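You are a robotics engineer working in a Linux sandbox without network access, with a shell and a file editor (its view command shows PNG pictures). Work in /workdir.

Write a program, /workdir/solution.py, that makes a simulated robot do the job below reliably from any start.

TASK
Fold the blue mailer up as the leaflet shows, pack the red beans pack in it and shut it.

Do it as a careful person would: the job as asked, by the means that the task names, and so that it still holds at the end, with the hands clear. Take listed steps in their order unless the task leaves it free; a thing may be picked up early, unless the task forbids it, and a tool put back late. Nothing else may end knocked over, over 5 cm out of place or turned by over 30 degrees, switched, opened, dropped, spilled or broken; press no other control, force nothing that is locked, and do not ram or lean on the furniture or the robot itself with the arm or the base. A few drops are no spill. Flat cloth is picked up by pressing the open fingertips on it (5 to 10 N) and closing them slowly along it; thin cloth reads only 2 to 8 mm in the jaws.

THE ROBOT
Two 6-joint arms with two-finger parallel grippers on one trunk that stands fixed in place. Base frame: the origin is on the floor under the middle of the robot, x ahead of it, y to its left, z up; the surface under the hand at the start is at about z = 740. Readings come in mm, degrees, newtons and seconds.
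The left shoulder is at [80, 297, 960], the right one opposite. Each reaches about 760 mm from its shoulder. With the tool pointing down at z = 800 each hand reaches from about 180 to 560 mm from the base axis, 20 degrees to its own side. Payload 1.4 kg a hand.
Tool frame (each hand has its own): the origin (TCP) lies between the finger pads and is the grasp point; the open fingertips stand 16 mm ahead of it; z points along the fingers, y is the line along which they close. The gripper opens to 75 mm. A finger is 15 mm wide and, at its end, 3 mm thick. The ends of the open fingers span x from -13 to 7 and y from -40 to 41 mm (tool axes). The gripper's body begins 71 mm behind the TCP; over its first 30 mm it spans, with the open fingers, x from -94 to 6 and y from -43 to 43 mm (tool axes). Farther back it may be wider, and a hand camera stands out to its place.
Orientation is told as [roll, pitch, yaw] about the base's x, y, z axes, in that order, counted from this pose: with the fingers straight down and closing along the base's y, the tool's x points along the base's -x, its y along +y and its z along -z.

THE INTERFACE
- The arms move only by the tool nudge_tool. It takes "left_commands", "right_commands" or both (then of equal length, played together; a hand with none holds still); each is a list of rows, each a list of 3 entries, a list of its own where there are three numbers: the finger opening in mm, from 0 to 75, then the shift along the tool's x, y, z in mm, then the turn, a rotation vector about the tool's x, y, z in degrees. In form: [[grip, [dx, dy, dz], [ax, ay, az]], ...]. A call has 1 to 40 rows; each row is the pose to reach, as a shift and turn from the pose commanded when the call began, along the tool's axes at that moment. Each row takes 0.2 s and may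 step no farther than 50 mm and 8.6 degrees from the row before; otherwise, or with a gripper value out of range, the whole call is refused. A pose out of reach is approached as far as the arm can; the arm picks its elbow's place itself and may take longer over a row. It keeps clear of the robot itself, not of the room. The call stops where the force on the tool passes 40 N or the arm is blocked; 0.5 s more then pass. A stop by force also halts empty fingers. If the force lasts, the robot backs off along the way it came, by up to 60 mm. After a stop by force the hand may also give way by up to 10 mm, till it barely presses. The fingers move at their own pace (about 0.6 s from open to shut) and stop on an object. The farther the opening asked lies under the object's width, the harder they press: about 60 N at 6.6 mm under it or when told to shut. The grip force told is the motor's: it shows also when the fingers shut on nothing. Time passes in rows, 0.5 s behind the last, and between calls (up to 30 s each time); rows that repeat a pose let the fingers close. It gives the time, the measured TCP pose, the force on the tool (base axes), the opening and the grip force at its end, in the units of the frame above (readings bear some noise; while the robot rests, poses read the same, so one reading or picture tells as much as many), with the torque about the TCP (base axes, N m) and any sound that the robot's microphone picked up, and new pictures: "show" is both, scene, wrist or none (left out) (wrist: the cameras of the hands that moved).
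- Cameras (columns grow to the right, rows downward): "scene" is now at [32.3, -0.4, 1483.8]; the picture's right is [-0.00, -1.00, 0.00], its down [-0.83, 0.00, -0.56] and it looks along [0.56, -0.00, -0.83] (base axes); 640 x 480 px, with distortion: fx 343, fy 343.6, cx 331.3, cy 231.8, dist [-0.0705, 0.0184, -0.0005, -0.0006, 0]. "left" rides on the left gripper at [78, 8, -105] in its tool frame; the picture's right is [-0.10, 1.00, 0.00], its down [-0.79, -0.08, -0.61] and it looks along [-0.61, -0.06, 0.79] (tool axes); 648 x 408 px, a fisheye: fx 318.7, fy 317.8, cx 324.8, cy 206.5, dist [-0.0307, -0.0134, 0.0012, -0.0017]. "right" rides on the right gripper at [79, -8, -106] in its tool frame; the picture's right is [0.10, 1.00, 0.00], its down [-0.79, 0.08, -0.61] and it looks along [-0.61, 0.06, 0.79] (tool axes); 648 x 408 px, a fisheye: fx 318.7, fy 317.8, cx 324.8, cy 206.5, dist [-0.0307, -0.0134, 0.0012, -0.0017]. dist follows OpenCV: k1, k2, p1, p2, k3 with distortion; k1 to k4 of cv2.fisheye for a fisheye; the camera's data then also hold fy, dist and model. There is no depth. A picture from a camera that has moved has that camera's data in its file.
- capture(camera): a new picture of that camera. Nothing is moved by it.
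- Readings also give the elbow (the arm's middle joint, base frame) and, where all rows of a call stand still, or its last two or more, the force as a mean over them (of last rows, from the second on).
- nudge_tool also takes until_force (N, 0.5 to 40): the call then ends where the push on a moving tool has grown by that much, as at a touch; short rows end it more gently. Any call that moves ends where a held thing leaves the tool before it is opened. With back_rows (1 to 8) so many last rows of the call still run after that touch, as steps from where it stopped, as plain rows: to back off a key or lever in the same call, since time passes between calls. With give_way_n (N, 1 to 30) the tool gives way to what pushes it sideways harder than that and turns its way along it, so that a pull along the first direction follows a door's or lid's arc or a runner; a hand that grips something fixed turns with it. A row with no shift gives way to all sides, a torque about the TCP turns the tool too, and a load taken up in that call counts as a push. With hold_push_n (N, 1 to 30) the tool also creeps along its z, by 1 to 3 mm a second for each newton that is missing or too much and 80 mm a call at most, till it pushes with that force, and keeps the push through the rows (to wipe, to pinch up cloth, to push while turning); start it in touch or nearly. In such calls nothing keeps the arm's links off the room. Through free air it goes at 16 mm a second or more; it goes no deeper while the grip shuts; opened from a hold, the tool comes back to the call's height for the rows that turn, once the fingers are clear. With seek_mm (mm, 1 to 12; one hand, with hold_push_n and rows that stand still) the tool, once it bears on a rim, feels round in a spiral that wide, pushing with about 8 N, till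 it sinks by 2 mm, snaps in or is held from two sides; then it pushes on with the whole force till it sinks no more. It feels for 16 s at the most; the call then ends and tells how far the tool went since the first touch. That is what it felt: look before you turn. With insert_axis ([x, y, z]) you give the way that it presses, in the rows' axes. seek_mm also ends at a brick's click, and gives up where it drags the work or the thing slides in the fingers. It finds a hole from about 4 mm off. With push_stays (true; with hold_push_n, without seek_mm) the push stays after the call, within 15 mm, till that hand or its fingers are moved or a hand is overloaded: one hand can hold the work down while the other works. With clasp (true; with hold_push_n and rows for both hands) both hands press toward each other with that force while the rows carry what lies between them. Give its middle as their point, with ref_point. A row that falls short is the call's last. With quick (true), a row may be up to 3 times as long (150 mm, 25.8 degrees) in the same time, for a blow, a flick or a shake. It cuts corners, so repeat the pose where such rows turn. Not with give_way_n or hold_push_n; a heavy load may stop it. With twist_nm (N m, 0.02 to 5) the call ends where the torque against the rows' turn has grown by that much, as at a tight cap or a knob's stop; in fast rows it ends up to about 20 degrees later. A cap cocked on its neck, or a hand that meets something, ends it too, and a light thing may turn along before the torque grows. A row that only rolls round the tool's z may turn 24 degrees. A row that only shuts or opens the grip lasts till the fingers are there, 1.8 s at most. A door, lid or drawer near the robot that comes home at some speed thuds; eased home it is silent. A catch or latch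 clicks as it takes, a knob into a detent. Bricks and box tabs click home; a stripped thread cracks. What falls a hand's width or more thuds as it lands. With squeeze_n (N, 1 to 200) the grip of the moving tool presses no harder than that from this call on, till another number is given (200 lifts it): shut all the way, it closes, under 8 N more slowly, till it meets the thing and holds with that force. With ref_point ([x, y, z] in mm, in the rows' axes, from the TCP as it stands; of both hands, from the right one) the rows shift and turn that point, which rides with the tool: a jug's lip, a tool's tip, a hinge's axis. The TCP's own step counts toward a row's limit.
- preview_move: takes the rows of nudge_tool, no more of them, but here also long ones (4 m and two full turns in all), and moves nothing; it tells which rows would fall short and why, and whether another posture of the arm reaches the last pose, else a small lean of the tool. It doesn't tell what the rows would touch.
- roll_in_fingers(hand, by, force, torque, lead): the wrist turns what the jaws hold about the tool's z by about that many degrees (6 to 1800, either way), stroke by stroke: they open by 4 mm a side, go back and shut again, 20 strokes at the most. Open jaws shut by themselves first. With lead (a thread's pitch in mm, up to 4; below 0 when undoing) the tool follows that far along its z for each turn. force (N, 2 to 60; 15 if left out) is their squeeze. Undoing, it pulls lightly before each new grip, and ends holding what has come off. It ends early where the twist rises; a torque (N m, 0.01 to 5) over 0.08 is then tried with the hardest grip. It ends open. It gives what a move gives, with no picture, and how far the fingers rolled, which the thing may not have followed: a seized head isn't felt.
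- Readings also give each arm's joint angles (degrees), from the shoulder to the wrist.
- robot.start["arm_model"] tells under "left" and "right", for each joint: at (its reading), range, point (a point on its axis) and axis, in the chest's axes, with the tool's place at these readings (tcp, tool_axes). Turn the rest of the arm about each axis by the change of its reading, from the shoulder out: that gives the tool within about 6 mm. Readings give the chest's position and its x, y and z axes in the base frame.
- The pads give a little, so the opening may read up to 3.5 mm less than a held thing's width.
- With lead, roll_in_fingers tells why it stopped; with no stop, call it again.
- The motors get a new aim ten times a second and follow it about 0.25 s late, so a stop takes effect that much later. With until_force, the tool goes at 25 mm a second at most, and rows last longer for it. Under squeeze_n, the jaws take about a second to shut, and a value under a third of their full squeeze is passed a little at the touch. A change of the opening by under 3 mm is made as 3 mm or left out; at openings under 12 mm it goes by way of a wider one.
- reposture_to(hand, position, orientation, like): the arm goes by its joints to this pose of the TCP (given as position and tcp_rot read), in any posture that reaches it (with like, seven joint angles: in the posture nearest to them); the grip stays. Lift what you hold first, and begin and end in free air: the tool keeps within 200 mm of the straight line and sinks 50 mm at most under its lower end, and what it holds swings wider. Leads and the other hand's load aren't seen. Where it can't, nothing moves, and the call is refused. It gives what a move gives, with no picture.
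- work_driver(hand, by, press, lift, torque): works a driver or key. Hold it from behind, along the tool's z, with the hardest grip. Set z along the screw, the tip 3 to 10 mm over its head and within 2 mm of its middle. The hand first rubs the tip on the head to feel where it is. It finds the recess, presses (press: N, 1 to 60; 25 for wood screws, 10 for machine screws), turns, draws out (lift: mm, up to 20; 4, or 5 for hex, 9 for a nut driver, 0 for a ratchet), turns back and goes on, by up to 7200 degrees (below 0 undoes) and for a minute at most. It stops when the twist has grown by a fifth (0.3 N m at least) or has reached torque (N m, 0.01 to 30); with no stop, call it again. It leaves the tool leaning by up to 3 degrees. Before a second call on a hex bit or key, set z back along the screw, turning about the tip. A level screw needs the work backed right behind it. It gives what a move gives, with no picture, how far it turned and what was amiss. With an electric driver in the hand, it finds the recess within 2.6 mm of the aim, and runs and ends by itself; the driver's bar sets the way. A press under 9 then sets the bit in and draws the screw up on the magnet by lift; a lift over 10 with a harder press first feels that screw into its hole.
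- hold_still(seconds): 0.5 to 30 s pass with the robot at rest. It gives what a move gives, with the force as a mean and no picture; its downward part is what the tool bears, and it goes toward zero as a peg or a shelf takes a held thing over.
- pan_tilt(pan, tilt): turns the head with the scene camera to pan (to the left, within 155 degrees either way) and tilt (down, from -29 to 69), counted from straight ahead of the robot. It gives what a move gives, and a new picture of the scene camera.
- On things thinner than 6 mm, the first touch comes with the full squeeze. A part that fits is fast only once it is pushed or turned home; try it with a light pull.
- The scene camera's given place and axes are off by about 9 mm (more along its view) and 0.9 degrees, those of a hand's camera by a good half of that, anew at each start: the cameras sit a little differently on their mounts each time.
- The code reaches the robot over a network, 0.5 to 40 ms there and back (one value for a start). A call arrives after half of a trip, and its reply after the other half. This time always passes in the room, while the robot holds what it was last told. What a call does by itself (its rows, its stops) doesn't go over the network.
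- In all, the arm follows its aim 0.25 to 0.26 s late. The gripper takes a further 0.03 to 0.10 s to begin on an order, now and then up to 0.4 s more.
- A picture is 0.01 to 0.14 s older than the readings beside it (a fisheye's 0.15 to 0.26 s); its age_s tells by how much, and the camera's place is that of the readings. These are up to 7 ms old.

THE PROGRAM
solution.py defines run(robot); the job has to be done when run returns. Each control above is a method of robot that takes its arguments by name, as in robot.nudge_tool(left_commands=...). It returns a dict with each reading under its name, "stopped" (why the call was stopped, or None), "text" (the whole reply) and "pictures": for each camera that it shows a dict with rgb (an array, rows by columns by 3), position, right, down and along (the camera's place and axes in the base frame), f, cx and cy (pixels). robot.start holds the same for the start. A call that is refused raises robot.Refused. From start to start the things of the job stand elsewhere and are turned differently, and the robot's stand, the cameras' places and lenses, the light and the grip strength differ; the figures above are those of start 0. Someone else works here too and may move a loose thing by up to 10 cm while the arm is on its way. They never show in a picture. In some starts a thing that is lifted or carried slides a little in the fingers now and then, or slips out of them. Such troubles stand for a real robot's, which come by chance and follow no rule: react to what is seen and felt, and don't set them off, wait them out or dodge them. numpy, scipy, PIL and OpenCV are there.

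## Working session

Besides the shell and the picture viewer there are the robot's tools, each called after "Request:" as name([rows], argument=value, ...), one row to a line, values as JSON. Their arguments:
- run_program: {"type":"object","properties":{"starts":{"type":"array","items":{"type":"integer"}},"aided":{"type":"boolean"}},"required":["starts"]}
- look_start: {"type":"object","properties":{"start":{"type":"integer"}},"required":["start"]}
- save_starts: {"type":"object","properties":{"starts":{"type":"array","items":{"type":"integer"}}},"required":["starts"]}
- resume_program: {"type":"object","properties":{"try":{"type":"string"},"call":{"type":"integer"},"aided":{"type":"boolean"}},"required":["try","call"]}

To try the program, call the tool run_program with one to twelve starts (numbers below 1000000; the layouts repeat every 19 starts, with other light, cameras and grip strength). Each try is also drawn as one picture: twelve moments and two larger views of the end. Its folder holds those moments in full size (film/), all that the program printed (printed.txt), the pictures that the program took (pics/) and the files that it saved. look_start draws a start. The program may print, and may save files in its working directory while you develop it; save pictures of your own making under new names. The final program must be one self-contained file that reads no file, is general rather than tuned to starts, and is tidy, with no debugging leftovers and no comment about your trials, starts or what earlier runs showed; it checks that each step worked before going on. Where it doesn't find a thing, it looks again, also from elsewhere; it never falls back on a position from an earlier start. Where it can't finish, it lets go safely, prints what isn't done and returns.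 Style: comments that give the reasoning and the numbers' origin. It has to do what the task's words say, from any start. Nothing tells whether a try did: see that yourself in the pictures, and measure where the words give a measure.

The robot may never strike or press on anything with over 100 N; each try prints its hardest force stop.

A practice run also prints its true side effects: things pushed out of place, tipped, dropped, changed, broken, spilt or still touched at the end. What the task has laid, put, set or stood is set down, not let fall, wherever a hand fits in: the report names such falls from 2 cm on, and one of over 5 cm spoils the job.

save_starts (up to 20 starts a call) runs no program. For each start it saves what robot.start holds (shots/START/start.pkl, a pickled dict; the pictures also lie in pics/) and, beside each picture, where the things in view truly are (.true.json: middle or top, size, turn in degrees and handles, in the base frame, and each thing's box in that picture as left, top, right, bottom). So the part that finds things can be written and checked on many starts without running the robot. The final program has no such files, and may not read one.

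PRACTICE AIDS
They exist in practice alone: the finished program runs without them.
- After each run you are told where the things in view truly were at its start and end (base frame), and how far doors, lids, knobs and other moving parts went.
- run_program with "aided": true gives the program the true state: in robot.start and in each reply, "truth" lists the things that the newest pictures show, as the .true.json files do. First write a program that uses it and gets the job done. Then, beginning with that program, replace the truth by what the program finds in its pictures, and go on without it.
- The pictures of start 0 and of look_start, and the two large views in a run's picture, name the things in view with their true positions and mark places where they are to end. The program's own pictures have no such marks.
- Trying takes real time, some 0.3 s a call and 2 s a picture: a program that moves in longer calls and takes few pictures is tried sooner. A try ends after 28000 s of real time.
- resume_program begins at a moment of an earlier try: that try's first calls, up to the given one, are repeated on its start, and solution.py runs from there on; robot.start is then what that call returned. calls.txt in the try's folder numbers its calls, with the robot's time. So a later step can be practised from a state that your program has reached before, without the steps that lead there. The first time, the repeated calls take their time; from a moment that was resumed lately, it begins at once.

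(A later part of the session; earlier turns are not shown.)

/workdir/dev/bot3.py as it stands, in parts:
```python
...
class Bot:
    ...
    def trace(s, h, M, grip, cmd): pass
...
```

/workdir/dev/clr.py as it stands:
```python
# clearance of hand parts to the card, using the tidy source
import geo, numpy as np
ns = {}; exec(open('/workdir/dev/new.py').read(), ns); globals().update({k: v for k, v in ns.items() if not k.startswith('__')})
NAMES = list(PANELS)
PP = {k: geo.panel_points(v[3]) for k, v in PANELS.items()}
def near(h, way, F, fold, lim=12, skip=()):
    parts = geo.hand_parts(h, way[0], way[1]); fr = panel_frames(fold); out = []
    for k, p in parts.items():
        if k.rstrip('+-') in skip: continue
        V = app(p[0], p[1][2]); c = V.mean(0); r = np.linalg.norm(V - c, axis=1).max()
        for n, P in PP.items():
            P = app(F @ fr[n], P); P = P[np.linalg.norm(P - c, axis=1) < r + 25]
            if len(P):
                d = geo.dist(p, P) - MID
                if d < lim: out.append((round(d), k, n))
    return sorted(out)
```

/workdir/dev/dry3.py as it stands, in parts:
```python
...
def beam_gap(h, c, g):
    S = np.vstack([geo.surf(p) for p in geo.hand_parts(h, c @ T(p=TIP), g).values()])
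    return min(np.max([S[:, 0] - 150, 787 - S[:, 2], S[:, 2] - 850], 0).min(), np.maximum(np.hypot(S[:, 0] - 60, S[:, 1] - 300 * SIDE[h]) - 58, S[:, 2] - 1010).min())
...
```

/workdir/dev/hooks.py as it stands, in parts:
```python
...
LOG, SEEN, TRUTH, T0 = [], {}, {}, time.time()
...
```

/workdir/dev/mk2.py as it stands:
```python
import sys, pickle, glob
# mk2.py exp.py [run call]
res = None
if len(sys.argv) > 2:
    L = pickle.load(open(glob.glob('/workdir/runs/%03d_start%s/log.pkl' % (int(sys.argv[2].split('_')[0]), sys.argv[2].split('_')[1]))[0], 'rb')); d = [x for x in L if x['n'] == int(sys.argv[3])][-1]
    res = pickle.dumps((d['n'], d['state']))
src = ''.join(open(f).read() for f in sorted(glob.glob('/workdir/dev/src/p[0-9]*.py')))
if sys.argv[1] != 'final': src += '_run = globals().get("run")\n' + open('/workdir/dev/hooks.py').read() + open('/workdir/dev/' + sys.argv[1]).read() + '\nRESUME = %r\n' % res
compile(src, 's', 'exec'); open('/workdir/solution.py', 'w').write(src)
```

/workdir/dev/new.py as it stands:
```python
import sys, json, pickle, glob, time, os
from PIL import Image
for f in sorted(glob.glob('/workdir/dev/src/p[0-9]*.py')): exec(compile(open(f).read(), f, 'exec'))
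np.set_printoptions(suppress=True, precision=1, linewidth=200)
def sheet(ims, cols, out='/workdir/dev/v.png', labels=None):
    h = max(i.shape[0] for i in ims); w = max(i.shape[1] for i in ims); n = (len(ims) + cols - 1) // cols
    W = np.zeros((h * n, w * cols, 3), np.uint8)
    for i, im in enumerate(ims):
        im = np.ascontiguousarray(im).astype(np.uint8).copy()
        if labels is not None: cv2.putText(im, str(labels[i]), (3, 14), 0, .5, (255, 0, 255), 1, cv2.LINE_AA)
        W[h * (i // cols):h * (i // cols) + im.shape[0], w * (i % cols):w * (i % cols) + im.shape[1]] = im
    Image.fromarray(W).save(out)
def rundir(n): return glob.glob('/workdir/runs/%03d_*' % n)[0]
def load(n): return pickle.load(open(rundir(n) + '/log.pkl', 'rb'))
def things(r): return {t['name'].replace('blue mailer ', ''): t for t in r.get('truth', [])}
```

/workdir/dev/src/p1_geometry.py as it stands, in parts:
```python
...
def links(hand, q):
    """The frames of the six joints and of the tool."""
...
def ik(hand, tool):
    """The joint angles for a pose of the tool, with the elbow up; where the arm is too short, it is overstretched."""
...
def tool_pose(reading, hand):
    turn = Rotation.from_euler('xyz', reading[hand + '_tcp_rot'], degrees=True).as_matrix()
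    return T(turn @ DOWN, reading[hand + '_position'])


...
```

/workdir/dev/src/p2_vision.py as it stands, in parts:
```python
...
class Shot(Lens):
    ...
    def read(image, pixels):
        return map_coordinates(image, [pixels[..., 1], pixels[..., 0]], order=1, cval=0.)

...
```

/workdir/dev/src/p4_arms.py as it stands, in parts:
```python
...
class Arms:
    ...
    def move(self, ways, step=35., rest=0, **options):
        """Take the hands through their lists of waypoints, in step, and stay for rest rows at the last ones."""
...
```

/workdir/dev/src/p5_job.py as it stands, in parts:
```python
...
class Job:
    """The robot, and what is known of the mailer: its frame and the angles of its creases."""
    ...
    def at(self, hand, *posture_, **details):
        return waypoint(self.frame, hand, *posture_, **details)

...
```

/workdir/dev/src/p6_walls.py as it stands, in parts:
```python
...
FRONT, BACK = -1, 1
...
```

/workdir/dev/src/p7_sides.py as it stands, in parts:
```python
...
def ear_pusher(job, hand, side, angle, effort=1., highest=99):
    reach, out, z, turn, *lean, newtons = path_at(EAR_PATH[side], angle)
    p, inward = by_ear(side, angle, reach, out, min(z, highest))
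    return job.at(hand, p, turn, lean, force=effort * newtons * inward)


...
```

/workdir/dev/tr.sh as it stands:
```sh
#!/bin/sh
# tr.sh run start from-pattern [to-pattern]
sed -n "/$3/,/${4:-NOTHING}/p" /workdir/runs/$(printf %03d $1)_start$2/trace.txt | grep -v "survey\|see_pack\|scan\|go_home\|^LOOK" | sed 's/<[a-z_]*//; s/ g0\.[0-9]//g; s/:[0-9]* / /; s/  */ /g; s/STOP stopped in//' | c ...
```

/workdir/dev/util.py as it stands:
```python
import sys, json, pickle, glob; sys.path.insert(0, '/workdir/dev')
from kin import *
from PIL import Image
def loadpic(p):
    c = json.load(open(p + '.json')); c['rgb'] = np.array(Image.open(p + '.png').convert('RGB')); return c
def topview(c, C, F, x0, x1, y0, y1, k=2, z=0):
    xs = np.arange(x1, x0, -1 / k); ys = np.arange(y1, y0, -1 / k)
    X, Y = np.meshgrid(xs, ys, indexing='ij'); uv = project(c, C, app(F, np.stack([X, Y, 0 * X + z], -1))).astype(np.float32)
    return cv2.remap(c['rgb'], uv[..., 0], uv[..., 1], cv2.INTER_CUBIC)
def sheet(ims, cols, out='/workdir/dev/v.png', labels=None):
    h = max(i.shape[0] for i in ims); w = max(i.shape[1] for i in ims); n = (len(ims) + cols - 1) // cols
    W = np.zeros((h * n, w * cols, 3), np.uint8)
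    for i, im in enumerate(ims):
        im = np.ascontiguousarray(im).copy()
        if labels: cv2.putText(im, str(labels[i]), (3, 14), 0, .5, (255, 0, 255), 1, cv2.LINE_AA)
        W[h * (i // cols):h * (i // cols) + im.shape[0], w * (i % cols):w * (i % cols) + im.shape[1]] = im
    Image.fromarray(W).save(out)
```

```bash
cd /workdir/dev && sed -n '/== fold the left ears/,$p' /workdir/runs/085_start218/trace.txt | sed 's/<[a-z_]*//; s/ g0\.[0-9]//g; s/:[0-9]* / /; s/  */ /g; s/STOP stopped in//' | cut -c1-175 | head -60
```

```text
== fold the left ears in
87 261 shift l(-58 21 43) e(-2 1 -1) F(-1 0 2) g31.7 r(-62 479 208) e(0 1 -2) F(-2 -3 -2) g74.9 | 
88 264 jaws l(-59 21 42) e(-3 1 -2) F(-2 0 -0) g2.6 | M(327 60 742)0 t0 
89 265 follow l(-66 19 41) e(-9 -1 -3) F(-3 1 1) g2.6 | M(365 54 742)-1 t0 back=85 front=89 
90 266 follow l(-58 20 42) e(-9 -1 -4) F(-4 0 1) g2.6 | M(373 54 742)-1 t0 
91 267 follow l(-54 20 44) e(-6 -1 -3) F(-0 -1 -1) g2.6 | M(377 54 743)-1 t1 front=87 
92 268 shift l(-58 20 42) e(-1 0 -2) F(4 -0 -0) g2.6 | M(376 57 742)-1 t0 
93 269 jaws l(-58 21 42) e(-2 1 -2) F(2 -1 -1) g31.7 | M(376 57 741)-1 t0 
94 270 shift l(-60 19 101) e(-1 -1 1) F(0 1 -2) g31.7 | 
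95 274 withdraw l(-25 190 155) e(-0 0 -0) F(0 -1 -2) g74.6 r(-25 190 153) e(-0 0 -2) F(-3 1 -1) g74.9 | 
LOOK [379.4 55.3 -0.7] off [0.7 1.4 0.6] doubt 0.10 
96 278 press_down r(-21 57 3) e(-5 7 -2) F(-1 2 21) | front=86 
97 287 fold_back_ear l(15 100 34) e(-24 36 20) F(-1 -0 -4) | 
98 289 fold_back_ear l(46 63 19) e(6 -1 5) F(-4 1 2) | 
99 292 fold_back_ear hold | 
100 294 fold_back_ear l(-17 150 68) e(-2 0 -2) F(-1 -0 -3) | 
101 299 fold_front_ear l(-39 68 14) e(-1 -1 0) F(1 1 1) | front=82 lfe=150 
102 303 fold_front_ear hold | 
103 305 fold_front_ear l(-19 140 89) e(1 0 -1) F(0 -0 -2) | lfe=87 
104 310 withdraw l(-28 190 156) e(-1 0 1) F(0 1 -3) g74.9 r(-22 191 155) e(1 0 -0) F(-3 1 0) g74.9 | 
LOOK [379.5 53.4 -0.9] off [ 0.9 -0.6 0.4] doubt 0.10 front=81 lfe=88
105 317 press_down r(-23 57 2) e(-7 7 -3) F(1 1 22) | 
106 325 fold_back_ear l(18 103 34) e(-22 39 20) F(0 2 -5) | back=87 lbe=89 
107 327 fold_back_ear l(40 65 15) e(0 1 1) F(-3 1 2) | back=79 lbe=160 
108 330 fold_back_ear hold | 
109 333 fold_back_ear l(-14 150 70) e(1 -0 0) F(-1 2 -3) | front=79 lbe=91 lfe=75 
110 338 withdraw l(-28 190 157) e(-0 1 2) F(-0 0 -2) g74.9 r(-21 191 156) e(1 0 1) F(-3 1 -1) g74.6 | 
LOOK [379.6 53.6 -0.9] off [ 0.9 -0.3 0.4] doubt 0.11 back=79 lfe=76 lbe=92
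== fold the right ears in
111 344 press_down l(-23 55 3) e(-7 5 -2) F(-1 0 22) | 
112 353 fold_back_ear r(16 99 35) e(-23 35 21) F(-2 0 -4) | 
113 354 fold_back_ear r(44 62 19) e(5 -2 5) F(-1 3 1) | 
114 358 fold_back_ear hold | 
115 360 fold_back_ear r(-18 151 69) e(-3 1 -1) F(-2 1 -3) | 
116 364 fold_front_ear r(-38 69 16) e(0 1 2) F(-0 2 2) | front=82 rfe=148 
117 369 fold_front_ear hold | 
118 371 fold_front_ear r(-19 140 89) e(1 0 -1) F(-1 -1 -1) | front=80 rfe=85 
119 376 withdraw l(-28 191 157) e(-0 1 2) F(-2 1 -1) g74.6 r(-22 191 155) e(0 1 -0) F(-0 1 -2) g74.9 | 
LOOK [379.3 55.2 -0.8] off [0.7 1.3 0.5] doubt 0.08 rfe=87
120 382 press_down l(-23 55 3) e(-7 5 -2) F(-1 0 22) | 
121 387 fold_back_ear r(72 139 24) e(33 75 10) F(-3 -1 1) | M(379 57 742)1 t0 rbe=-19  row 19 (left hand): the force on the tool passed its limit at 40 N (the reading
MISHAP stopped in row 19 (left hand) the force on the tool passed its limit at 40 N (the readings are from after the stop); the commanded pose is now the measured one
122 388 let_go r(75 222 84) e(2 4 -0) F(-1 -0 -1) | M(380 57 741)2 t0 rbe=-18 
123 390 let_go l(-14 114 118) e(-4 -1 -2) F(-1 0 -2) | 
124 394 withdraw l(-29 190 154) e(-2 0 -1) F(-1 1 -1) g74.9 r(-18 193 154) e(4 3 -1) F(3 -2 0) g74.9 | 
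LOOK [382.5 55.5 1.6] off [-0.1 1.6 -0.1] doubt 0.08 
125 398 resync repo | 
126 398 resync repo | 
127 402 press_down l(-22 53 3) e(-6 3 -2) F(-1 -0 21) | 
128 411 fold_back_ear r(17 99 34) e(-23 36 20) F(1 -1 -2) | M(380 58 741)2 t0 
129 412 fold_back_ear r(46 61 19) e(6 -3 5) F(-3 2 2) | 
130 416 fold_back_ear hold | 
131 418 fold_back_ear r(-16 151 69) e(-1 1 -1) F(-3 0 -3) | front=79 rfe=72 
132 423 withdraw l(-20 190 153) e(-0 -0 -2) F(-3 0 -1) g74.6 r(-31 191 156) e(-1 2 1) F(-0 0 -2) g74.9 | 
LOOK [382.4 55.7 1.5] off [-0.2 0.8 -0.2] doubt 0.09 rfe=75
133 430 press_down l(-23 54 3) e(-7 4 -2) F(-1 2 23) | 
134 438 fold_back_ear r(16 100 34) e(-24 36 20) F(-1 1 -3) | 
135 440 fold_back_ear r(45 62 19) e(5 -2 5) F(-1 3 1) | 
136 444 fold_back_ear hold | 
137 446 fold_back_ear r(-13 149 70) e(2 -1 0) F(-0 -0 -2) | rfe=68 
```

```bash
cd /workdir/dev && sed -n '/== raise the front/,/== fold the left ears/p' /workdir/runs/085_start218/trace.txt | sed 's/<[a-z_]*//; s/ g0\.[0-9]//g; s/:[0-9]* / /; s/  */ /g; s/STOP stopped in//' | cut -c1-150 | tail -14; grep -h "^frame" /workdir/runs/085_start*/trace.txt; python3 - <<'E'
import pickle,glob,numpy as np
np.set_printoptions(suppress=True,precision=1,linewidth=200)
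for f in sorted(glob.glob('/workdir/runs/085_start*/log.pkl')):
    s=pickle.load(open(f,'rb'))[-1]['state']; print(f[-11:-8],*[s['joints'][h] for h in ('left','right')],*[s['shoulders'][h] for h in ('left','right')],s['mounts']['left'][:3],s['mounts']['right'][:3])
E
cat > x5.py <<'E'
def work(robot):
    job = Job(robot); TRUTH.update(job.fold); hand='right'
    job.move({hand: [job.at(hand, (20, 190, 110), 10, (-5, 35)), job.at(hand, (78, 180, 70), 5, (0, 53))]}, show='wrist')
    for w in [job.at(hand, (78, 150, 35), 5, (0, 53))] + [ear_pusher(job, hand, BACK, a) for a in (-20, 0, 10, 20)]:
        job.move({hand: [w]}, show='wrist')
E
python3 mk2.py x5.py 85_218 111; cat pics.py
```

```text
75 210 settle r(-10 52 45) e(-2 -3 2) F(4 -3 7) | back=144 lbe=-16 rbe=-16 
76 221 overbend_back hold | back=151 front=63 lbe=-37 rbe=-37 
77 227 overbend_back r(-19 216 168) e(1 1 -2) F(2 -0 2) | M(326 61 742)0 t0 back=89 lbe=-17 lid=2 
78 230 overbend_front r(-91 47 36) e(-0 2 -1) F(2 0 3) | rbe=-17 
79 232 overbend_front r(-19 47 33) e(-6 2 3) F(-9 5 9) | M(327 61 741)0 t0 front=138 lfe=-4 rfe=-3 
80 233 settle r(-18 47 32) e(-5 2 2) F(-7 2 9) | front=140 lfe=-7 rfe=-6 
81 234 settle r(-17 47 31) e(-4 2 1) F(-8 2 10) | front=142 lfe=-10 rfe=-10 
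82 235 settle r(-17 47 30) e(-4 2 -0) F(-6 2 9) | lfe=-12 rfe=-12 
83 236 settle r(-16 47 30) e(-3 2 -0) F(-7 1 9) | front=143 lfe=-14 rfe=-14 
84 247 overbend_front hold | M(328 61 741)0 t0 lfe=-18 rfe=-18 
85 250 overbend_front r(-68 131 132) e(2 1 2) F(3 -3 -0) | M(328 61 742)1 t0 front=86 lfe=-6 rfe=-6 
86 255 withdraw l(-26 190 155) e(0 0 -0) F(2 -0 1) g74.6 r(-23 191 156) e(0 1 1) F(-0 -1 -3) g74.9 | 
LOOK [330.7 58.2 0.2] off [-0. -0. -0.5] doubt 0.06 front=88 back=88 lfe=-6 lbe=-14 rfe=-5 rbe=-12(true -17) rw=2
== fold the left ears in
frame [336.1  59.3  -0.1] true [336.  59.   0.] sightings 21
frame [334.4  62.8  -0.6] true [335.  67.   0.] sightings 21
frame [336.3  57.4   1.3] true [336.  58.   2.] sightings 21
frame [336.7  57.8   2.1] true [337.  57.   2.] sightings 21
frame [336.9  56.9   1.8] true [336.  60.   2.] sightings 22
frame [337.6  62.    3.6] true [336.  63.   3.] sightings 21
frame [329.6  56.2  -0.3] true [327.  59.   0.] sightings 21
frame [328.2  65.8   0.4] true [327.  64.   1.] sightings 20
frame [327.8  65.6   1.7] true [328.  66.   1.] sightings 20
frame [334.5  61.3  -2.5] true [335.  59.  -3.] sightings 21
frame [326.8  65.1   1. ] true [326.  64.   1.] sightings 20
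frame [338.8  62.3   2.6] true [339.  66.   3.] sightings 21
212 [-0.6 -0.   0.6 -1.4 -1.1  1.2] [ 0.2  0.3  0.2 -0.7  0.2 -1.3] [-2.2  1.1  1. ] [0.7 0.  1.2] [-0.3  2.   7.4] [-1.1  3.9  5.6]
213 [-0.  -0.3  1.   0.9 -2.  -3.6] [-0.1 -0.1  0.3 -5.9  0.9 -1.3] [10.6 -0.8  0. ] [-24.7  -1.2   3. ] [-3.9 -3.3 -0.6] [-7.5 -2.1  4.5]
214 [ 0.2 -0.2  1.1  2.9 -1.1  2.2] [-0.2  0.5  0.2  3.3 -0.6 -0.4] [20.1  6.4 -1. ] [15.4 -1.1 -2.6] [-4.4 -0.2  4. ] [ 1.  -0.2 -0.8]
215 [-0.3 -0.2  0.6 -1.1 -0.3 -1.7] [ 0.2  0.5  0.2 -1.7 -0.4  3.3] [ 0.1 -1.7  0.3] [-4.3 -4.9  1.8] [10.   4.2  2.4] [-3.   0.1 -2.8]
216 [ 0.2 -0.   0.8 -0.3  0.8  1.8] [ 0.6 -0.   0.6 -2.3  1.8 -1.9] [ 3.5 -1.6  1.8] [-4.4  0.3  1.6] [-3.9 -4.1 -4.2] [ 0.4 -2.8  7.2]
217 [-0.6 -0.3  0.9 -1.4 -0.4  1. ] [-0.2 -0.   1.1 -1.4 -1.8  1.2] [-1.2 -1.   1.8] [ 4.2 -6.4  1.7] [ 0.6 -4.6  2.4] [-1.   3.1  0.4]
218 [-0.2 -0.3  0.8 -0.1 -2.4  1.2] [-0.2 -0.   0.3 -2.1 -0.  -0.3] [6.  4.3 0.4] [-6.3 -1.4  1.1] [ 2.2 -0.2 -4.2] [ 0.9 -1.4 -0.9]
219 [ 0.1  0.2  0.1 -1.  -1.   2.1] [ 0.   0.1  0.4 -0.5  0.9 -0.6] [-0.9  5.7  0.3] [-0.3  4.1  0.2] [ 0.5 -2.3 -5.4] [1.8 2.2 8.7]
220 [ 0.4 -0.4  0.2  1.   2.6  2.6] [ 0.1  0.1  0.3 -0.6 -1.3 -0.2] [ 4.4 -2.7 -2.6] [ 1.2 -4.6 -0.6] [-1.4 -0.3 -7.1] [ 2.2 -0.9  5.8]
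221 [-0.6 -0.1  0.3 -0.6 -1.9  1.2] [ 0.1  0.1  0.3  1.5 -0.2  0. ] [-0.3  5.7 -0.3] [ 9.  -0.3 -1.3] [-6.1  1.4  0.6] [ 2.6 -3.1 -2.2]
222 [-0.3 -0.   0.2 -1.1  0.4  0.7] [ 0.4  0.1  0.6  2.2  0.3 -0.9] [-4.5  0.7  0.3] [15.3  0.6 -1.5] [-3.7 -0.9  2.5] [-4.   2.9  9.7]
223 [ 0.2 -0.7  1.6  1.7 -0.1  0.7] [ 0.3  0.9 -0.1 -5.   0.5 -5.2] [16.8 -3.1 -1. ] [-19.8  -1.8   5.1] [4.  0.9 8.2] [-3.6  3.  -4.5]
# pics.py run start n:cam[:crop] ...
exec(open('/workdir/dev/new.py').read())
L={d['n']:d for d in pickle.load(open('/workdir/runs/%03d_start%s/log.pkl'%(int(sys.argv[1]),sys.argv[2]),'rb'))}
ims=[];lab=[]
for a in sys.argv[3:]:
    n,c=a.split(':')[:2]; c={'l':'left','r':'right','s':'scene'}[c]; im=cv2.imdecode(L[int(n)]['pictures'][c]['rgb'],1)
    if c=='scene': im=cv2.resize(im[110:314,190:514],None,fx=2,fy=2,interpolation=cv2.INTER_CUBIC)
    ims.append(im); lab.append(a)
sheet(ims,min(len(ims),2 if len(ims)==4 else 3),labels=lab)
```

```bash
cd /workdir/dev && cat > st.py <<'E'
# st.py run "step header" names : true angles when a step begins
import sys,glob,pickle,re
for f in sorted(glob.glob('/workdir/runs/%03d_start*/trace.txt'%int(sys.argv[1]))):
    v={}
    for l in open(f):
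        if l.startswith('== '+sys.argv[2]): break
        if l[0].isdigit(): v.update(re.findall(r'(\w+)=(-?\d+)',l.split('|')[1]))
    print(f.split('/')[-2][9:],' '.join('%s=%s'%(k,v.get(k,0)) for k in sys.argv[3:]))
E
python3 st.py 85 "fold the left ears" back front lid lbe rbe lfe rfe; echo; python3 st.py 81 "fold the left ears" back front lid lbe rbe lfe rfe; for s in 214 217 219; do sed -n '/== put the pack/,/== fold the left wing/p' /workdir/runs/085_start$s/trace.txt | grep -v "^LOOK\|see_pack\|withdraw\|resync\|pack_inside" | sed 's/<[a-z_]*//; s/ g0\.[0-9]//g; s/:[0-9]* / /; s/  */ /g; s/STOP stopped in//' | cut -c1-150 | head -24; done
```

```text
212 back=88 front=85 lid=2 lbe=-13 rbe=-13 lfe=-1 rfe=-1
213 back=89 front=84 lid=2 lbe=-15 rbe=-15 lfe=-1 rfe=-1
214 back=88 front=85 lid=2 lbe=-13 rbe=-13 lfe=-1 rfe=-3
215 back=88 front=86 lid=2 lbe=-14 rbe=-14 lfe=-6 rfe=-6
216 back=89 front=86 lid=2 lbe=-15 rbe=-15 lfe=-3 rfe=-5
217 back=89 front=85 lid=2 lbe=-15 rbe=-15 lfe=-1 rfe=-3
218 back=89 front=86 lid=2 lbe=-17 rbe=-17 lfe=-6 rfe=-6
219 back=88 front=85 lid=2 lbe=-13 rbe=-13 lfe=-1 rfe=-1
220 back=87 front=86 lid=3 lbe=-11 rbe=-11 lfe=-5 rfe=-5
221 back=88 front=86 lid=2 lbe=-14 rbe=-14 lfe=-5 rfe=-5
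222 back=88 front=86 lid=2 lbe=-13 rbe=-13 lfe=-2 rfe=-2
223 back=88 front=85 lid=4 lbe=-13 rbe=-13 lfe=-1 rfe=-1

19 back=88 front=84 lid=2 lbe=-13 rbe=-13 lfe=-1 rfe=-1
20 back=88 front=86 lid=2 lbe=-13 rbe=-13 lfe=-5 rfe=-5
21 back=0 front=0 lid=0 lbe=0 rbe=0 lfe=0 rfe=0
23 back=87 front=85 lid=7 lbe=-9 rbe=-9 lfe=-1 rfe=-1
24 back=88 front=84 lid=2 lbe=-12 rbe=-12 lfe=-1 rfe=-5
25 back=87 front=85 lid=5 lbe=-10 rbe=-10 lfe=-1 rfe=-3
27 back=88 front=86 lid=4 lbe=-13 rbe=-13 lfe=-5 rfe=-5
29 back=88 front=85 lid=2 lbe=-13 rbe=-13 lfe=-1 rfe=-1
32 back=87 front=86 lid=6 lbe=-9 rbe=-9 lfe=-3 rfe=-4
34 back=88 front=85 lid=2 lbe=-12 rbe=-12 lfe=-1 rfe=-3
36 back=88 front=85 lid=2 lbe=-13 rbe=-13 lfe=-1 rfe=-1
37 back=87 front=86 lid=5 lbe=-10 rbe=-10 lfe=-5 rfe=-5
== put the pack in
227 621 take_pack r(131 277 87) e(-0 0 1) F(-5 2 0) g74.9 | 
228 622 take_pack r(132 274 17) e(-0 0 1) F(-0 1 2) g74.9 | 
229 625 jaws r(128 274 13) e(-4 0 -3) F(-5 1 0) g55.4 | P(508 -223 758)180 t0 
230 630 load_pack r(-34 208 26) e(-1 3 -1) F(1 -2 -3) g55.4 | P(344 -151 768)-90 t0 
231 633 load_pack r(-6 0 104) e(2 0 3) F(-3 4 -3) g55.4 | P(371 55 837)-90 t1 
232 635 load_pack r(-3 1 29) e(0 1 10) F(-1 1 7) g55.4 | P(373 54 761)-90 t0 
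233 644 load_pack r(111 272 27) e(-21 -2 11) F(-8 0 -1) g55.4 | P(492 -219 763)-180 t1 
234 645 load_pack r(130 273 20) e(-2 -1 4) F(-3 -1 4) g55.4 | P(509 -220 758)-180 t0 
235 646 jaws r(129 273 16) e(-3 -0 -0) F(-1 -0 1) g74.9 | 
MISHAP the pack rests on a wall
236 647 let_go l(-110 366 247) e(-2 -1 -3) F(-2 -2 -3) g74.9 | 
237 649 let_go r(131 275 115) e(-1 2 -1) F(-3 -0 -1) g74.9 | 
242 660 take_pack r(133 273 85) e(-1 -0 -1) F(-7 1 -0) g74.9 | 
243 661 take_pack r(134 271 31) e(1 0 15) F(2 -0 0) g74.9 | P(544 -177 758)180 t0  row 4 (right hand): the force on the tool passed its limit at 40 N 
MISHAP stopped in row 4 (right hand) the force on the tool passed its limit at 40 N (the readings are from after the stop); the commanded pose is now 
244 662 let_go l(-109 369 248) e(-1 1 -1) F(-4 -3 -2) g74.9 | 
245 664 let_go r(133 271 130) e(-1 1 -2) F(-6 1 -2) g74.9 | 
252 676 take_pack r(169 233 87) e(1 2 1) F(-7 4 0) g74.9 | 
253 677 take_pack r(171 228 16) e(1 1 0) F(1 0 1) g74.9 | 
254 680 jaws r(168 229 11) e(-3 1 -5) F(-0 1 2) g55.4 | P(544 -179 758)179 t0 
255 686 load_pack r(-32 205 27) e(1 0 0) F(-1 -1 -2) g55.4 | P(345 -152 772)-90 t1 
256 688 load_pack r(-7 -1 103) e(1 -1 2) F(-4 5 -3) g55.4 | P(369 52 845)-90 t1 
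257 690 load_pack r(-5 2 18) e(-2 2 -1) F(1 -3 4) g55.4 | P(371 50 761)-90 t0 
== put the pack in
193 557 take_pack r(138 270 87) e(-3 -0 1) F(-9 2 -1) g75.0 | 
194 558 take_pack r(138 269 17) e(-2 -0 1) F(1 0 2) g75.0 | 
195 561 jaws r(136 269 14) e(-4 -0 -2) F(-1 0 1) g55.2 | P(501 -221 758)-1 t0 
196 564 load_pack r(-6 241 33) e(27 36 7) F(-0 1 0) g35.1 | P(430 -210 758)-10 t0  row 8 (right hand): the held thing left the tool; the commanded pos
197 568 load_pack l(-111 365 209) e(-0 0 -1) F(-2 -1 -1) g74.7 r(-32 207 30) e(1 2 3) F(2 -1 -1) | P(429 -209 758)-11 t0 
198 573 load_pack r(139 268 32) e(-1 -1 16) F(-6 1 6) | P(515 -225 758)-6 t0 
199 575 jaws r(141 261 33) e(1 -8 17) F(-1 -2 8) g74.7 | P(515 -247 758)-3 t0 
MISHAP the pack slipped out of the fingers
200 576 let_go l(-111 365 249) e(0 0 -1) F(-3 -1 -3) g74.7 | 
201 577 let_go r(139 269 115) e(-1 -0 -1) F(-2 1 -1) g75.0 | 
208 590 take_pack r(156 294 87) e(1 -1 1) F(-8 2 -0) g75.0 | 
209 591 take_pack r(153 296 17) e(-0 0 1) F(1 1 1) g75.0 | 
210 594 jaws r(151 296 12) e(-2 -0 -4) F(-0 0 1) g55.5 | P(515 -249 758)-3 t0 
211 599 load_pack r(-33 207 26) e(-0 2 -0) F(2 -0 -4) g55.5 | P(330 -151 770)88 t1 
212 602 load_pack r(-8 1 102) e(-0 1 1) F(-4 7 -3) g55.5 | P(361 53 842)88 t1 
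213 604 load_pack r(-4 -1 19) e(-1 -1 0) F(0 -3 3) g55.5 | P(365 55 761)88 t0 
214 605 jaws r(-5 0 16) e(-2 0 -3) F(-1 0 2) g63.6 | 
215 606 load_pack r(-9 0 98) e(1 0 -3) F(3 -4 -2) g63.6 | 
== fold the left wing
== put the pack in
195 542 take_pack r(133 275 86) e(-1 2 -0) F(-7 0 -1) g75.1 | 
196 543 take_pack r(133 272 17) e(-0 -0 1) F(0 1 1) g75.1 | 
197 546 jaws r(129 272 12) e(-4 -0 -4) F(2 -0 2) g55.4 | P(503 -219 758)1 t0 
198 549 load_pack r(-2 253 30) e(31 48 3) F(0 -0 0) g27.0 | P(469 -216 758)-1 t0  row 7 (right hand): the held thing left the tool; the commanded pose
199 553 load_pack l(-107 364 210) e(-1 1 -0) F(-2 -3 -2) g75.1 r(-30 204 30) e(3 -1 3) F(1 -1 -0) | 
200 559 load_pack r(115 273 31) e(-18 1 15) F(-7 0 6) | P(563 -223 758)0 t0 
201 560 jaws r(122 269 31) e(-11 -3 15) F(-3 -1 6) g74.8 | P(570 -234 758)8 t0 
MISHAP the pack slipped out of the fingers
202 562 let_go l(-107 365 249) e(-1 2 -1) F(-2 -2 -1) g75.1 | 
203 563 let_go r(132 273 112) e(-1 1 -4) F(-2 0 -3) g75.1 | 
210 575 take_pack r(200 290 87) e(-2 3 1) F(-4 1 0) g75.1 | 
211 577 take_pack r(202 287 16) e(0 1 -0) F(1 1 2) g75.1 | 
212 580 jaws r(201 286 11) e(-1 -0 -5) F(3 0 2) g55.6 | P(570 -235 758)8 t0 
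213 585 load_pack r(-33 205 27) e(-0 -0 -0) F(-3 2 -2) g55.6 | P(337 -151 773)90 t0 
214 588 load_pack r(-8 2 103) e(-0 2 2) F(-4 5 -3) g55.6 | P(363 51 848)90 t0 
215 590 load_pack r(-7 5 15) e(-4 5 -4) F(-1 -2 3) g55.6 | P(363 50 761)90 t0 
216 592 jaws r(-8 3 16) e(-5 3 -3) F(-1 -0 -1) g63.5 | M(368 53 741)-1 t0 P(362 49 761)90 t0 
217 593 load_pack r(-10 1 98) e(0 1 -3) F(-1 1 -2) g63.5 | 
== fold the left wing
```

```bash
cd /workdir/dev && cat src/p3_pack.py; W=200 ./tr.sh 85 214 "== lock the left" "== bend the right" | sed -n '8,40p'; grep -m1 "^149 " /workdir/runs/085_start214/trace.txt | cut -c1-500;  W=150 ./tr.sh 85 215 "== fold the right ears" "== bend the left"
```

```text
PACK = np.array([145., 56., 36.])  # length, width, height


def red_outlines(shot):
    """For each red patch the pixels along its rim that border on something light, and its area."""
    red, green, blue = cv2.split(shot.rgb)
    redness = red + blue - 2 * green  # nil or less on wood and on white
    pink = (np.median(green) > 235) & (red > 235) & (green < 222) & (redness > -25)  # red in an overexposed picture
    mask = (((redness > 15) | pink) & (red > blue + 25)).astype(np.uint8)
    mask = cv2.morphologyEx(mask, cv2.MORPH_CLOSE, np.ones((5, 5), np.uint8))
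    dark = cv2.dilate((shot.rgb.max(2) < 60).astype(np.uint8) & (1 - mask), np.ones((7, 7), np.uint8))
    for contour in cv2.findContours(mask, cv2.RETR_EXTERNAL, cv2.CHAIN_APPROX_NONE)[0]:
        hull = cv2.convexHull(contour)  # the white label may break through the red rim
        if cv2.contourArea(hull) > 300:
            rim = np.array([p for p in contour[:, 0] if cv2.pointPolygonTest(hull, p.astype(float), True) < 1.5
                            and not dark[p[1], p[0]]], float)
            if len(rim) > 40:
                yield rim[::len(rim) // 80 + 1], cv2.contourArea(hull)


def find_pack(shot, camera):
    """The pose of the pack on the table (x along it) and its size as it lies, or None."""
    def misfit(place, size, rim):
        corners = np.array([(x, y, z) for x in (-.5, .5) for y in (-.5, .5) for z in (0, 1)]) * size
        pixels = shot.project(app(inv(camera) @ lying(*place), corners))
        hull = pixels[cv2.convexHull(pixels.astype(np.float32), returnPoints=False)[:, 0]]
        out = unit(np.roll(hull, -1, 0) - hull)[:, ::-1] * (1, -1)
        return ((rim[:, None] - hull) * out).sum(2).max(1) + .2, cv2.contourArea(hull.astype(np.float32))

    found = []
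    xs, ys = np.arange(100, 800, 4.), np.arange(-550, 450, 4.)
    grid = np.stack(np.meshgrid(xs, ys, TABLE + 20), -1).reshape(-1, 3)
    seen = shot.project(app(inv(camera), grid))
    for rim, area in red_outlines(shot):
        x, y, _ = grid[np.linalg.norm(seen - (rim.min(0) + rim.max(0)) / 2, axis=1).argmin()]
        for size in (PACK, PACK[[0, 2, 1]]):  # flat, or on its narrow side after a fall
            for yaw in (0, 45, 90, 135):
                fit = least_squares(lambda p: misfit(p, size, rim)[0], (x, y, yaw), loss='soft_l1', max_nfev=25)
                e, expected = misfit(fit.x, size, rim)
                if .7 < area / expected < 1.2 and 100 < fit.x[0] < 800 and abs(fit.x[1]) < 550:
                    cost = abs(e).mean() + abs(np.log(area / expected)) + .3 * (size[2] > size[1])
                    found.append((cost, lying(*fit.x), size))
    best = min(found, key=lambda f: f[0], default=(np.inf,))
    return best[1:] if best[0] < 2.5 else None


132 406 stand_flap l(-16 70 70) e(0 1 0) F(-4 4 1) g73.3 | lfe=89 lo=85 
133 408 lock_flap l(17 81 65) e(-3 4 -3) F(0 1 2) g52.3 | 
134 410 lock_flap l(21 85 27) e(1 -1 1) F(-1 1 2) g25.4 | li=135 lo=90 lt=21 
135 412 lock_flap l(21 90 27) e(1 -1 5) F(0 -1 1) g16.4 | li=127 lt=42  row 2 (left hand): the held thing left the tool; the commanded pose is now the 
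136 413 lock_flap l(22 89 24) e(2 -2 2) F(-2 2 4) g17.6 r(-29 58 -6) e(-13 8 -11) F(-0 -1 26) | lt=40 
137 418 withdraw r(-28 191 151) e(-5 0 -4) F(-2 1 -0) g74.5 | lt=43 
138 418 press_ridge l(22 91 24) e(2 -4 3) F(-0 -1 5) g17.2 | 
139 421 jaws l(23 93 24) e(3 -2 3) F(-1 0 -0) g9.8 | M(373 54 742)-1 t0 lfe=90 li=122 lt=57  row 3 (left hand): the held thing left the tool; the commanded pose is now the 
140 422 jaws l(22 93 23) e(2 -2 2) F(-1 1 1) g9.4 r(-26 192 151) e(-3 2 -4) F(-0 -0 -1) g74.5 | 
141 423 press_ridge l(23 94 15) e(3 -1 2) F(-1 1 8) g9.4 | M(373 55 741)-1 t0 lt=59 
142 424 press_ridge l(23 94 14) e(3 -1 1) F(-2 -1 9) g9.0 | M(373 55 742)-1 t0 li=119 
143 426 press_ridge l(23 94 14) e(3 -1 1) F(-2 -1 12) g9.0 | 
144 427 press_ridge l(22 93 13) e(2 -2 -0) F(-4 -1 14) g9.0 | lt=61 
145 428 press_ridge l(21 93 12) e(1 -2 -1) F(-2 -1 17) g9.0 | 
146 429 press_ridge l(21 93 11) e(1 -2 -2) F(-3 -2 20) g9.4 | li=116 lt=64 
147 431 press_ridge l(20 93 9) e(-0 -2 -4) F(-4 -2 22) g9.4 | li=106 lt=74 
148 432 press_ridge l(17 94 6) e(-3 -1 -7) F(-4 -2 26) g9.4 | M(373 55 742)-1 t1 front=87 li=100 lt=80 heard: click, click
149 433 press_ridge l(15 92 6) e(-5 -2 -11) F(-4 -1 24) g9.4 | left hand out of reach, approached as far as the arm can: row 1 (row 1: the arm would meet the robot's body; short by 7.0 mm and 2.0 degr
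MISHAP a row fell short
150 434 jaws l(14 105 3) e(-2 13 -2) F(-2 2 21) g60.1 | M(372 55 741)-2 t0 li=98 ri=9 
151 435 let_go l(14 105 3) e(63 11 -79) F(-1 1 20) g60.1 | left hand out of reach, approached as far as the arm can: row 2 (row 2: the arm would meet the robot's body; short by 36.0 mm and 1.0 degrees
152 436 let_go l(-23 133 35) e(-56 28 -58) F(-0 -0 -4) g60.5 | M(355 73 741)-1 t0 lw=-2 
153 437 let_go r(-42 210 251) e(1 1 2) F(0 -1 -1) g74.5 | 
154 441 withdraw l(-54 206 124) e(-28 16 -31) F(-1 -0 -2) g72.5 r(-19 191 156) e(4 1 1) F(1 1 1) g74.5 | M(345 96 741)-8 t0 
155 445 look l(-77 198 137) e(-27 13 -18) F(3 -1 2) g72.5 r(5 191 156) e(5 -1 1) F(0 3 -1) g74.5 | 
156 447 resync repo | 
157 448 resync repo | 
== bend the right flap to a hook
== lock the left side
== bend the lid back
216 593 press_down l(-25 53 1) e(-9 3 -4) F(-2 0 25) | 
217 596 open_lid r(59 42 151) e(2 -2 1) F(0 1 1) g40.2 | 
218 599 jaws r(56 43 150) e(-0 -1 0) F(-2 2 1) g2.3 | 
149 433 press_ridge:1555<lock_flap  l(15 92 6) e(-5 -2 -11) F(-4 -1 24) g9.4 |  left hand out of reach, approached as far as the arm can: row 1 (row 1: the arm would meet the robot's body; short by 7.0 mm and 2.0 degrees)
== fold the right ears in
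107 321 press_down l(-23 55 3) e(-7 5 -2) F(-1 1 23) | 
108 330 fold_back_ear r(16 99 34) e(-24 35 20) F(0 -0 -2) | 
109 331 fold_back_ear r(46 60 18) e(7 -4 4) F(-2 3 1) | 
110 335 fold_back_ear hold | 
111 337 fold_back_ear r(-15 150 71) e(0 -0 1) F(-2 1 -2) | 
112 341 fold_front_ear r(-39 69 14) e(-0 1 -0) F(0 2 2) | front=84 rfe=148 
113 346 fold_front_ear hold | 
114 348 fold_front_ear r(-22 142 90) e(-2 2 -0) F(1 -0 -2) | front=80 rfe=86 
115 353 withdraw l(-26 192 157) e(1 2 2) F(-1 -0 -0) g74.6 r(-23 191 157) e(0 1 2) F(-0 -1 -2) g74.9 | 
116 359 press_down l(-21 57 3) e(-5 7 -2) F(-0 -0 22) | 
117 368 fold_back_ear r(18 104 35) e(-22 40 21) F(-1 0 -2) | M(374 54 741)0 t0 back=84 rbe=87 
118 370 fold_back_ear r(39 65 14) e(-0 1 -0) F(-3 4 2) | back=79 rbe=159 
119 373 fold_back_ear hold | 
120 375 fold_back_ear r(-17 150 72) e(-2 -0 2) F(1 1 -2) | front=78 rbe=90 rfe=72 
121 380 withdraw l(-26 192 156) e(0 2 1) F(-1 0 -1) g74.9 r(-25 190 158) e(-1 -0 3) F(1 0 -2) g74.9 | 
== bend the left flap to a hook
```

```bash
cd /workdir/dev && cat > t11.py <<'E'
exec(open('/workdir/dev/dry3.py').read())
L={d['n']:d for d in pickle.load(open('/workdir/runs/085_start214/log.pkl','rb'))}
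for n in (147,148,149,150,151,152):
    d=L[n]; a=d['state']['arm']['left']; q=ik('left',a['command']); m=tool_pose(d,'left')
    print(n,'cmd',q,'meas',ik('left',m),'beam %.0f %.0f'%(beam_gap('left',a['command'],10),beam_gap('left',m,10)),[F[:3,3].round() for F in links('left',q)[2:]])
E
OMP_NUM_THREADS=1 python3 t11.py; grep -h "would meet\|short by" /workdir/runs/0[78]*/trace.txt | sed 's/.*| //' | sed 's/.*out of reach, approached as far as the arm can//' | cut -c1-140 | sort | uniq -c | sort -rn | head; cat caps.py | cut -c1-200 | head -30
```

```text
147 cmd [ 33.3  27.7 145.4 -19.9 111.6  24.1] meas [ 34.1  23.4 143.1 -26.4 112.2  24.8] beam 21 60 [array([ 179.,  222., 1194.]), array([254., 173., 958.]), array([282., 154., 892.]), array([282., 154., 892.]), array([337., 171., 730.])]
148 cmd [ 33.2  28.4 145.7 -19.  111.5  24.1] meas [ 34.2  23.8 143.4 -26.7 112.1  24.9] beam 15 58 [array([ 182.,  220., 1192.]), array([253., 174., 955.]), array([279., 157., 887.]), array([279., 157., 887.]), array([329., 177., 724.])]
149 cmd [ 33.1  29.2 146.1 -18.1 111.5  24.1] meas [ 34.2  23.8 143.4 -26.6 111.5  25. ] beam 9 56 [array([ 185.,  219., 1191.]), array([252., 175., 951.]), array([276., 159., 883.]), array([276., 159., 883.]), array([321., 182., 719.])]
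150 cmd [ 34.2  23.8 143.4 -26.6 111.5  25. ] meas [ 33.   23.7 143.3 -24.5 112.1  24.6] beam 56 56 [array([ 165.,  229., 1202.]), array([258., 165., 976.]), array([297., 139., 919.]), array([297., 139., 919.]), array([381., 135., 768.])]
151 cmd [ 34.   23.1 143.5 -26.2 111.   24.7] meas [ 33.   23.7 143.3 -24.6 112.   24.7] beam 57 56 [array([ 163.,  231., 1203.]), array([258., 167., 978.]), array([297., 140., 921.]), array([297., 140., 921.]), array([381., 135., 771.])]
152 cmd [ 33.   23.7 143.3 -24.6 112.   24.7] meas [ 29.9  16.4 132.7  11.2 107.4  20.5] beam 56 43 [array([ 166.,  231., 1202.]), array([261., 170., 977.]), array([299., 145., 918.]), array([299., 145., 918.]), array([379., 147., 766.])]
      2 : row 1 (row 1: the arm would meet the robot's body; short by 8.0 mm and 1.0 degrees)
      1 : row 8 (row 8: the arm would meet the robot's body; short by 9.0 mm and 0.0 degrees)
      1 : row 2 (row 2: the arm would meet the robot's body; short by 36.0 mm and 1.0 degrees)
      1 : row 1 (row 1: the arm would meet the robot's body; short by 7.0 mm and 2.0 degrees)
from util import *
def fr(h,M,g):
    q=ik(h,M)
    if np.isnan(q[0]): return None
    L=links(h,q); t=L[6]
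    m=np.diag([1.,-SIDE[h],1,1])
    return np.array([L[1]@m,L[2]@m,L[3]@m,L[4]@m,t@m,t@T(p=(0,g/2,0)),t@T(p=(0,-g/2,0))@np.diag([1.,-1,1,1])])
def segd(a,b,c,d):
    u,v,w=b-a,d-c,a-c; A=(u*u).sum(-1)+1e-9; Bb=(u*v).sum(-1); C=(v*v).sum(-1)+1e-9; Dd=(u*w).sum(-1); E=(v*w).sum(-1)
    s=np.clip((Bb*E-C*Dd)/(A*C-Bb*Bb+1e-9),0,1); t=np.clip((Bb*s+E)/C,0,1); s=np.clip((Bb*t-Dd)/A,0,1)
    return np.linalg.norm(w+s[...,None]*u-t[...,None]*v,axis=-1)
def ends(X,link,P): return np.einsum('...ij,...j->...i',X[...,:3,:3],P[...,:3])+X[...,:3,3], np.einsum('...ij,...j->...i',X[...,:3,:3],P[...,3:6])+X[...,:3,3]
def expand(link): return np.array([(i,l) for i,k in enumerate(link) for l in ((5,6) if k==5 else (k,))])
def alld(S,link,P):
    e=expand(link); Q=P[e[:,0]]; a,b=ends(S[:,0][:,e[:,1]],0,Q); c,d=ends(S[:,1][:,e[:,1]],0,Q)
    return segd(a[:,:,None],b[:,:,None],c[:,None],d[:,None])-Q[:,6][:,None]-Q[:,6][None],e
LINK,CAPS=pickle.load(open('/workdir/dev/caps.pkl','rb')); NAMES=['upper','elbow','fore','l4','l4b','l4c','l5','motor','plW','plC','pl+','pl-','cam','stalk','finC','finW']
def iksep(ML,gL,MR,gR):
    a,b=fr('left',ML,gL),fr('right',MR,gR)
    if a is None or b is None: return -99,'',''
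    d,e=alld(np.array([[a,b]]),LINK,CAPS); i,j=np.unravel_index(d[0].argmin(),d[0].shape); return round(d[0].min()),NAMES[e[i,0]],NAMES[e[j,0]]
```

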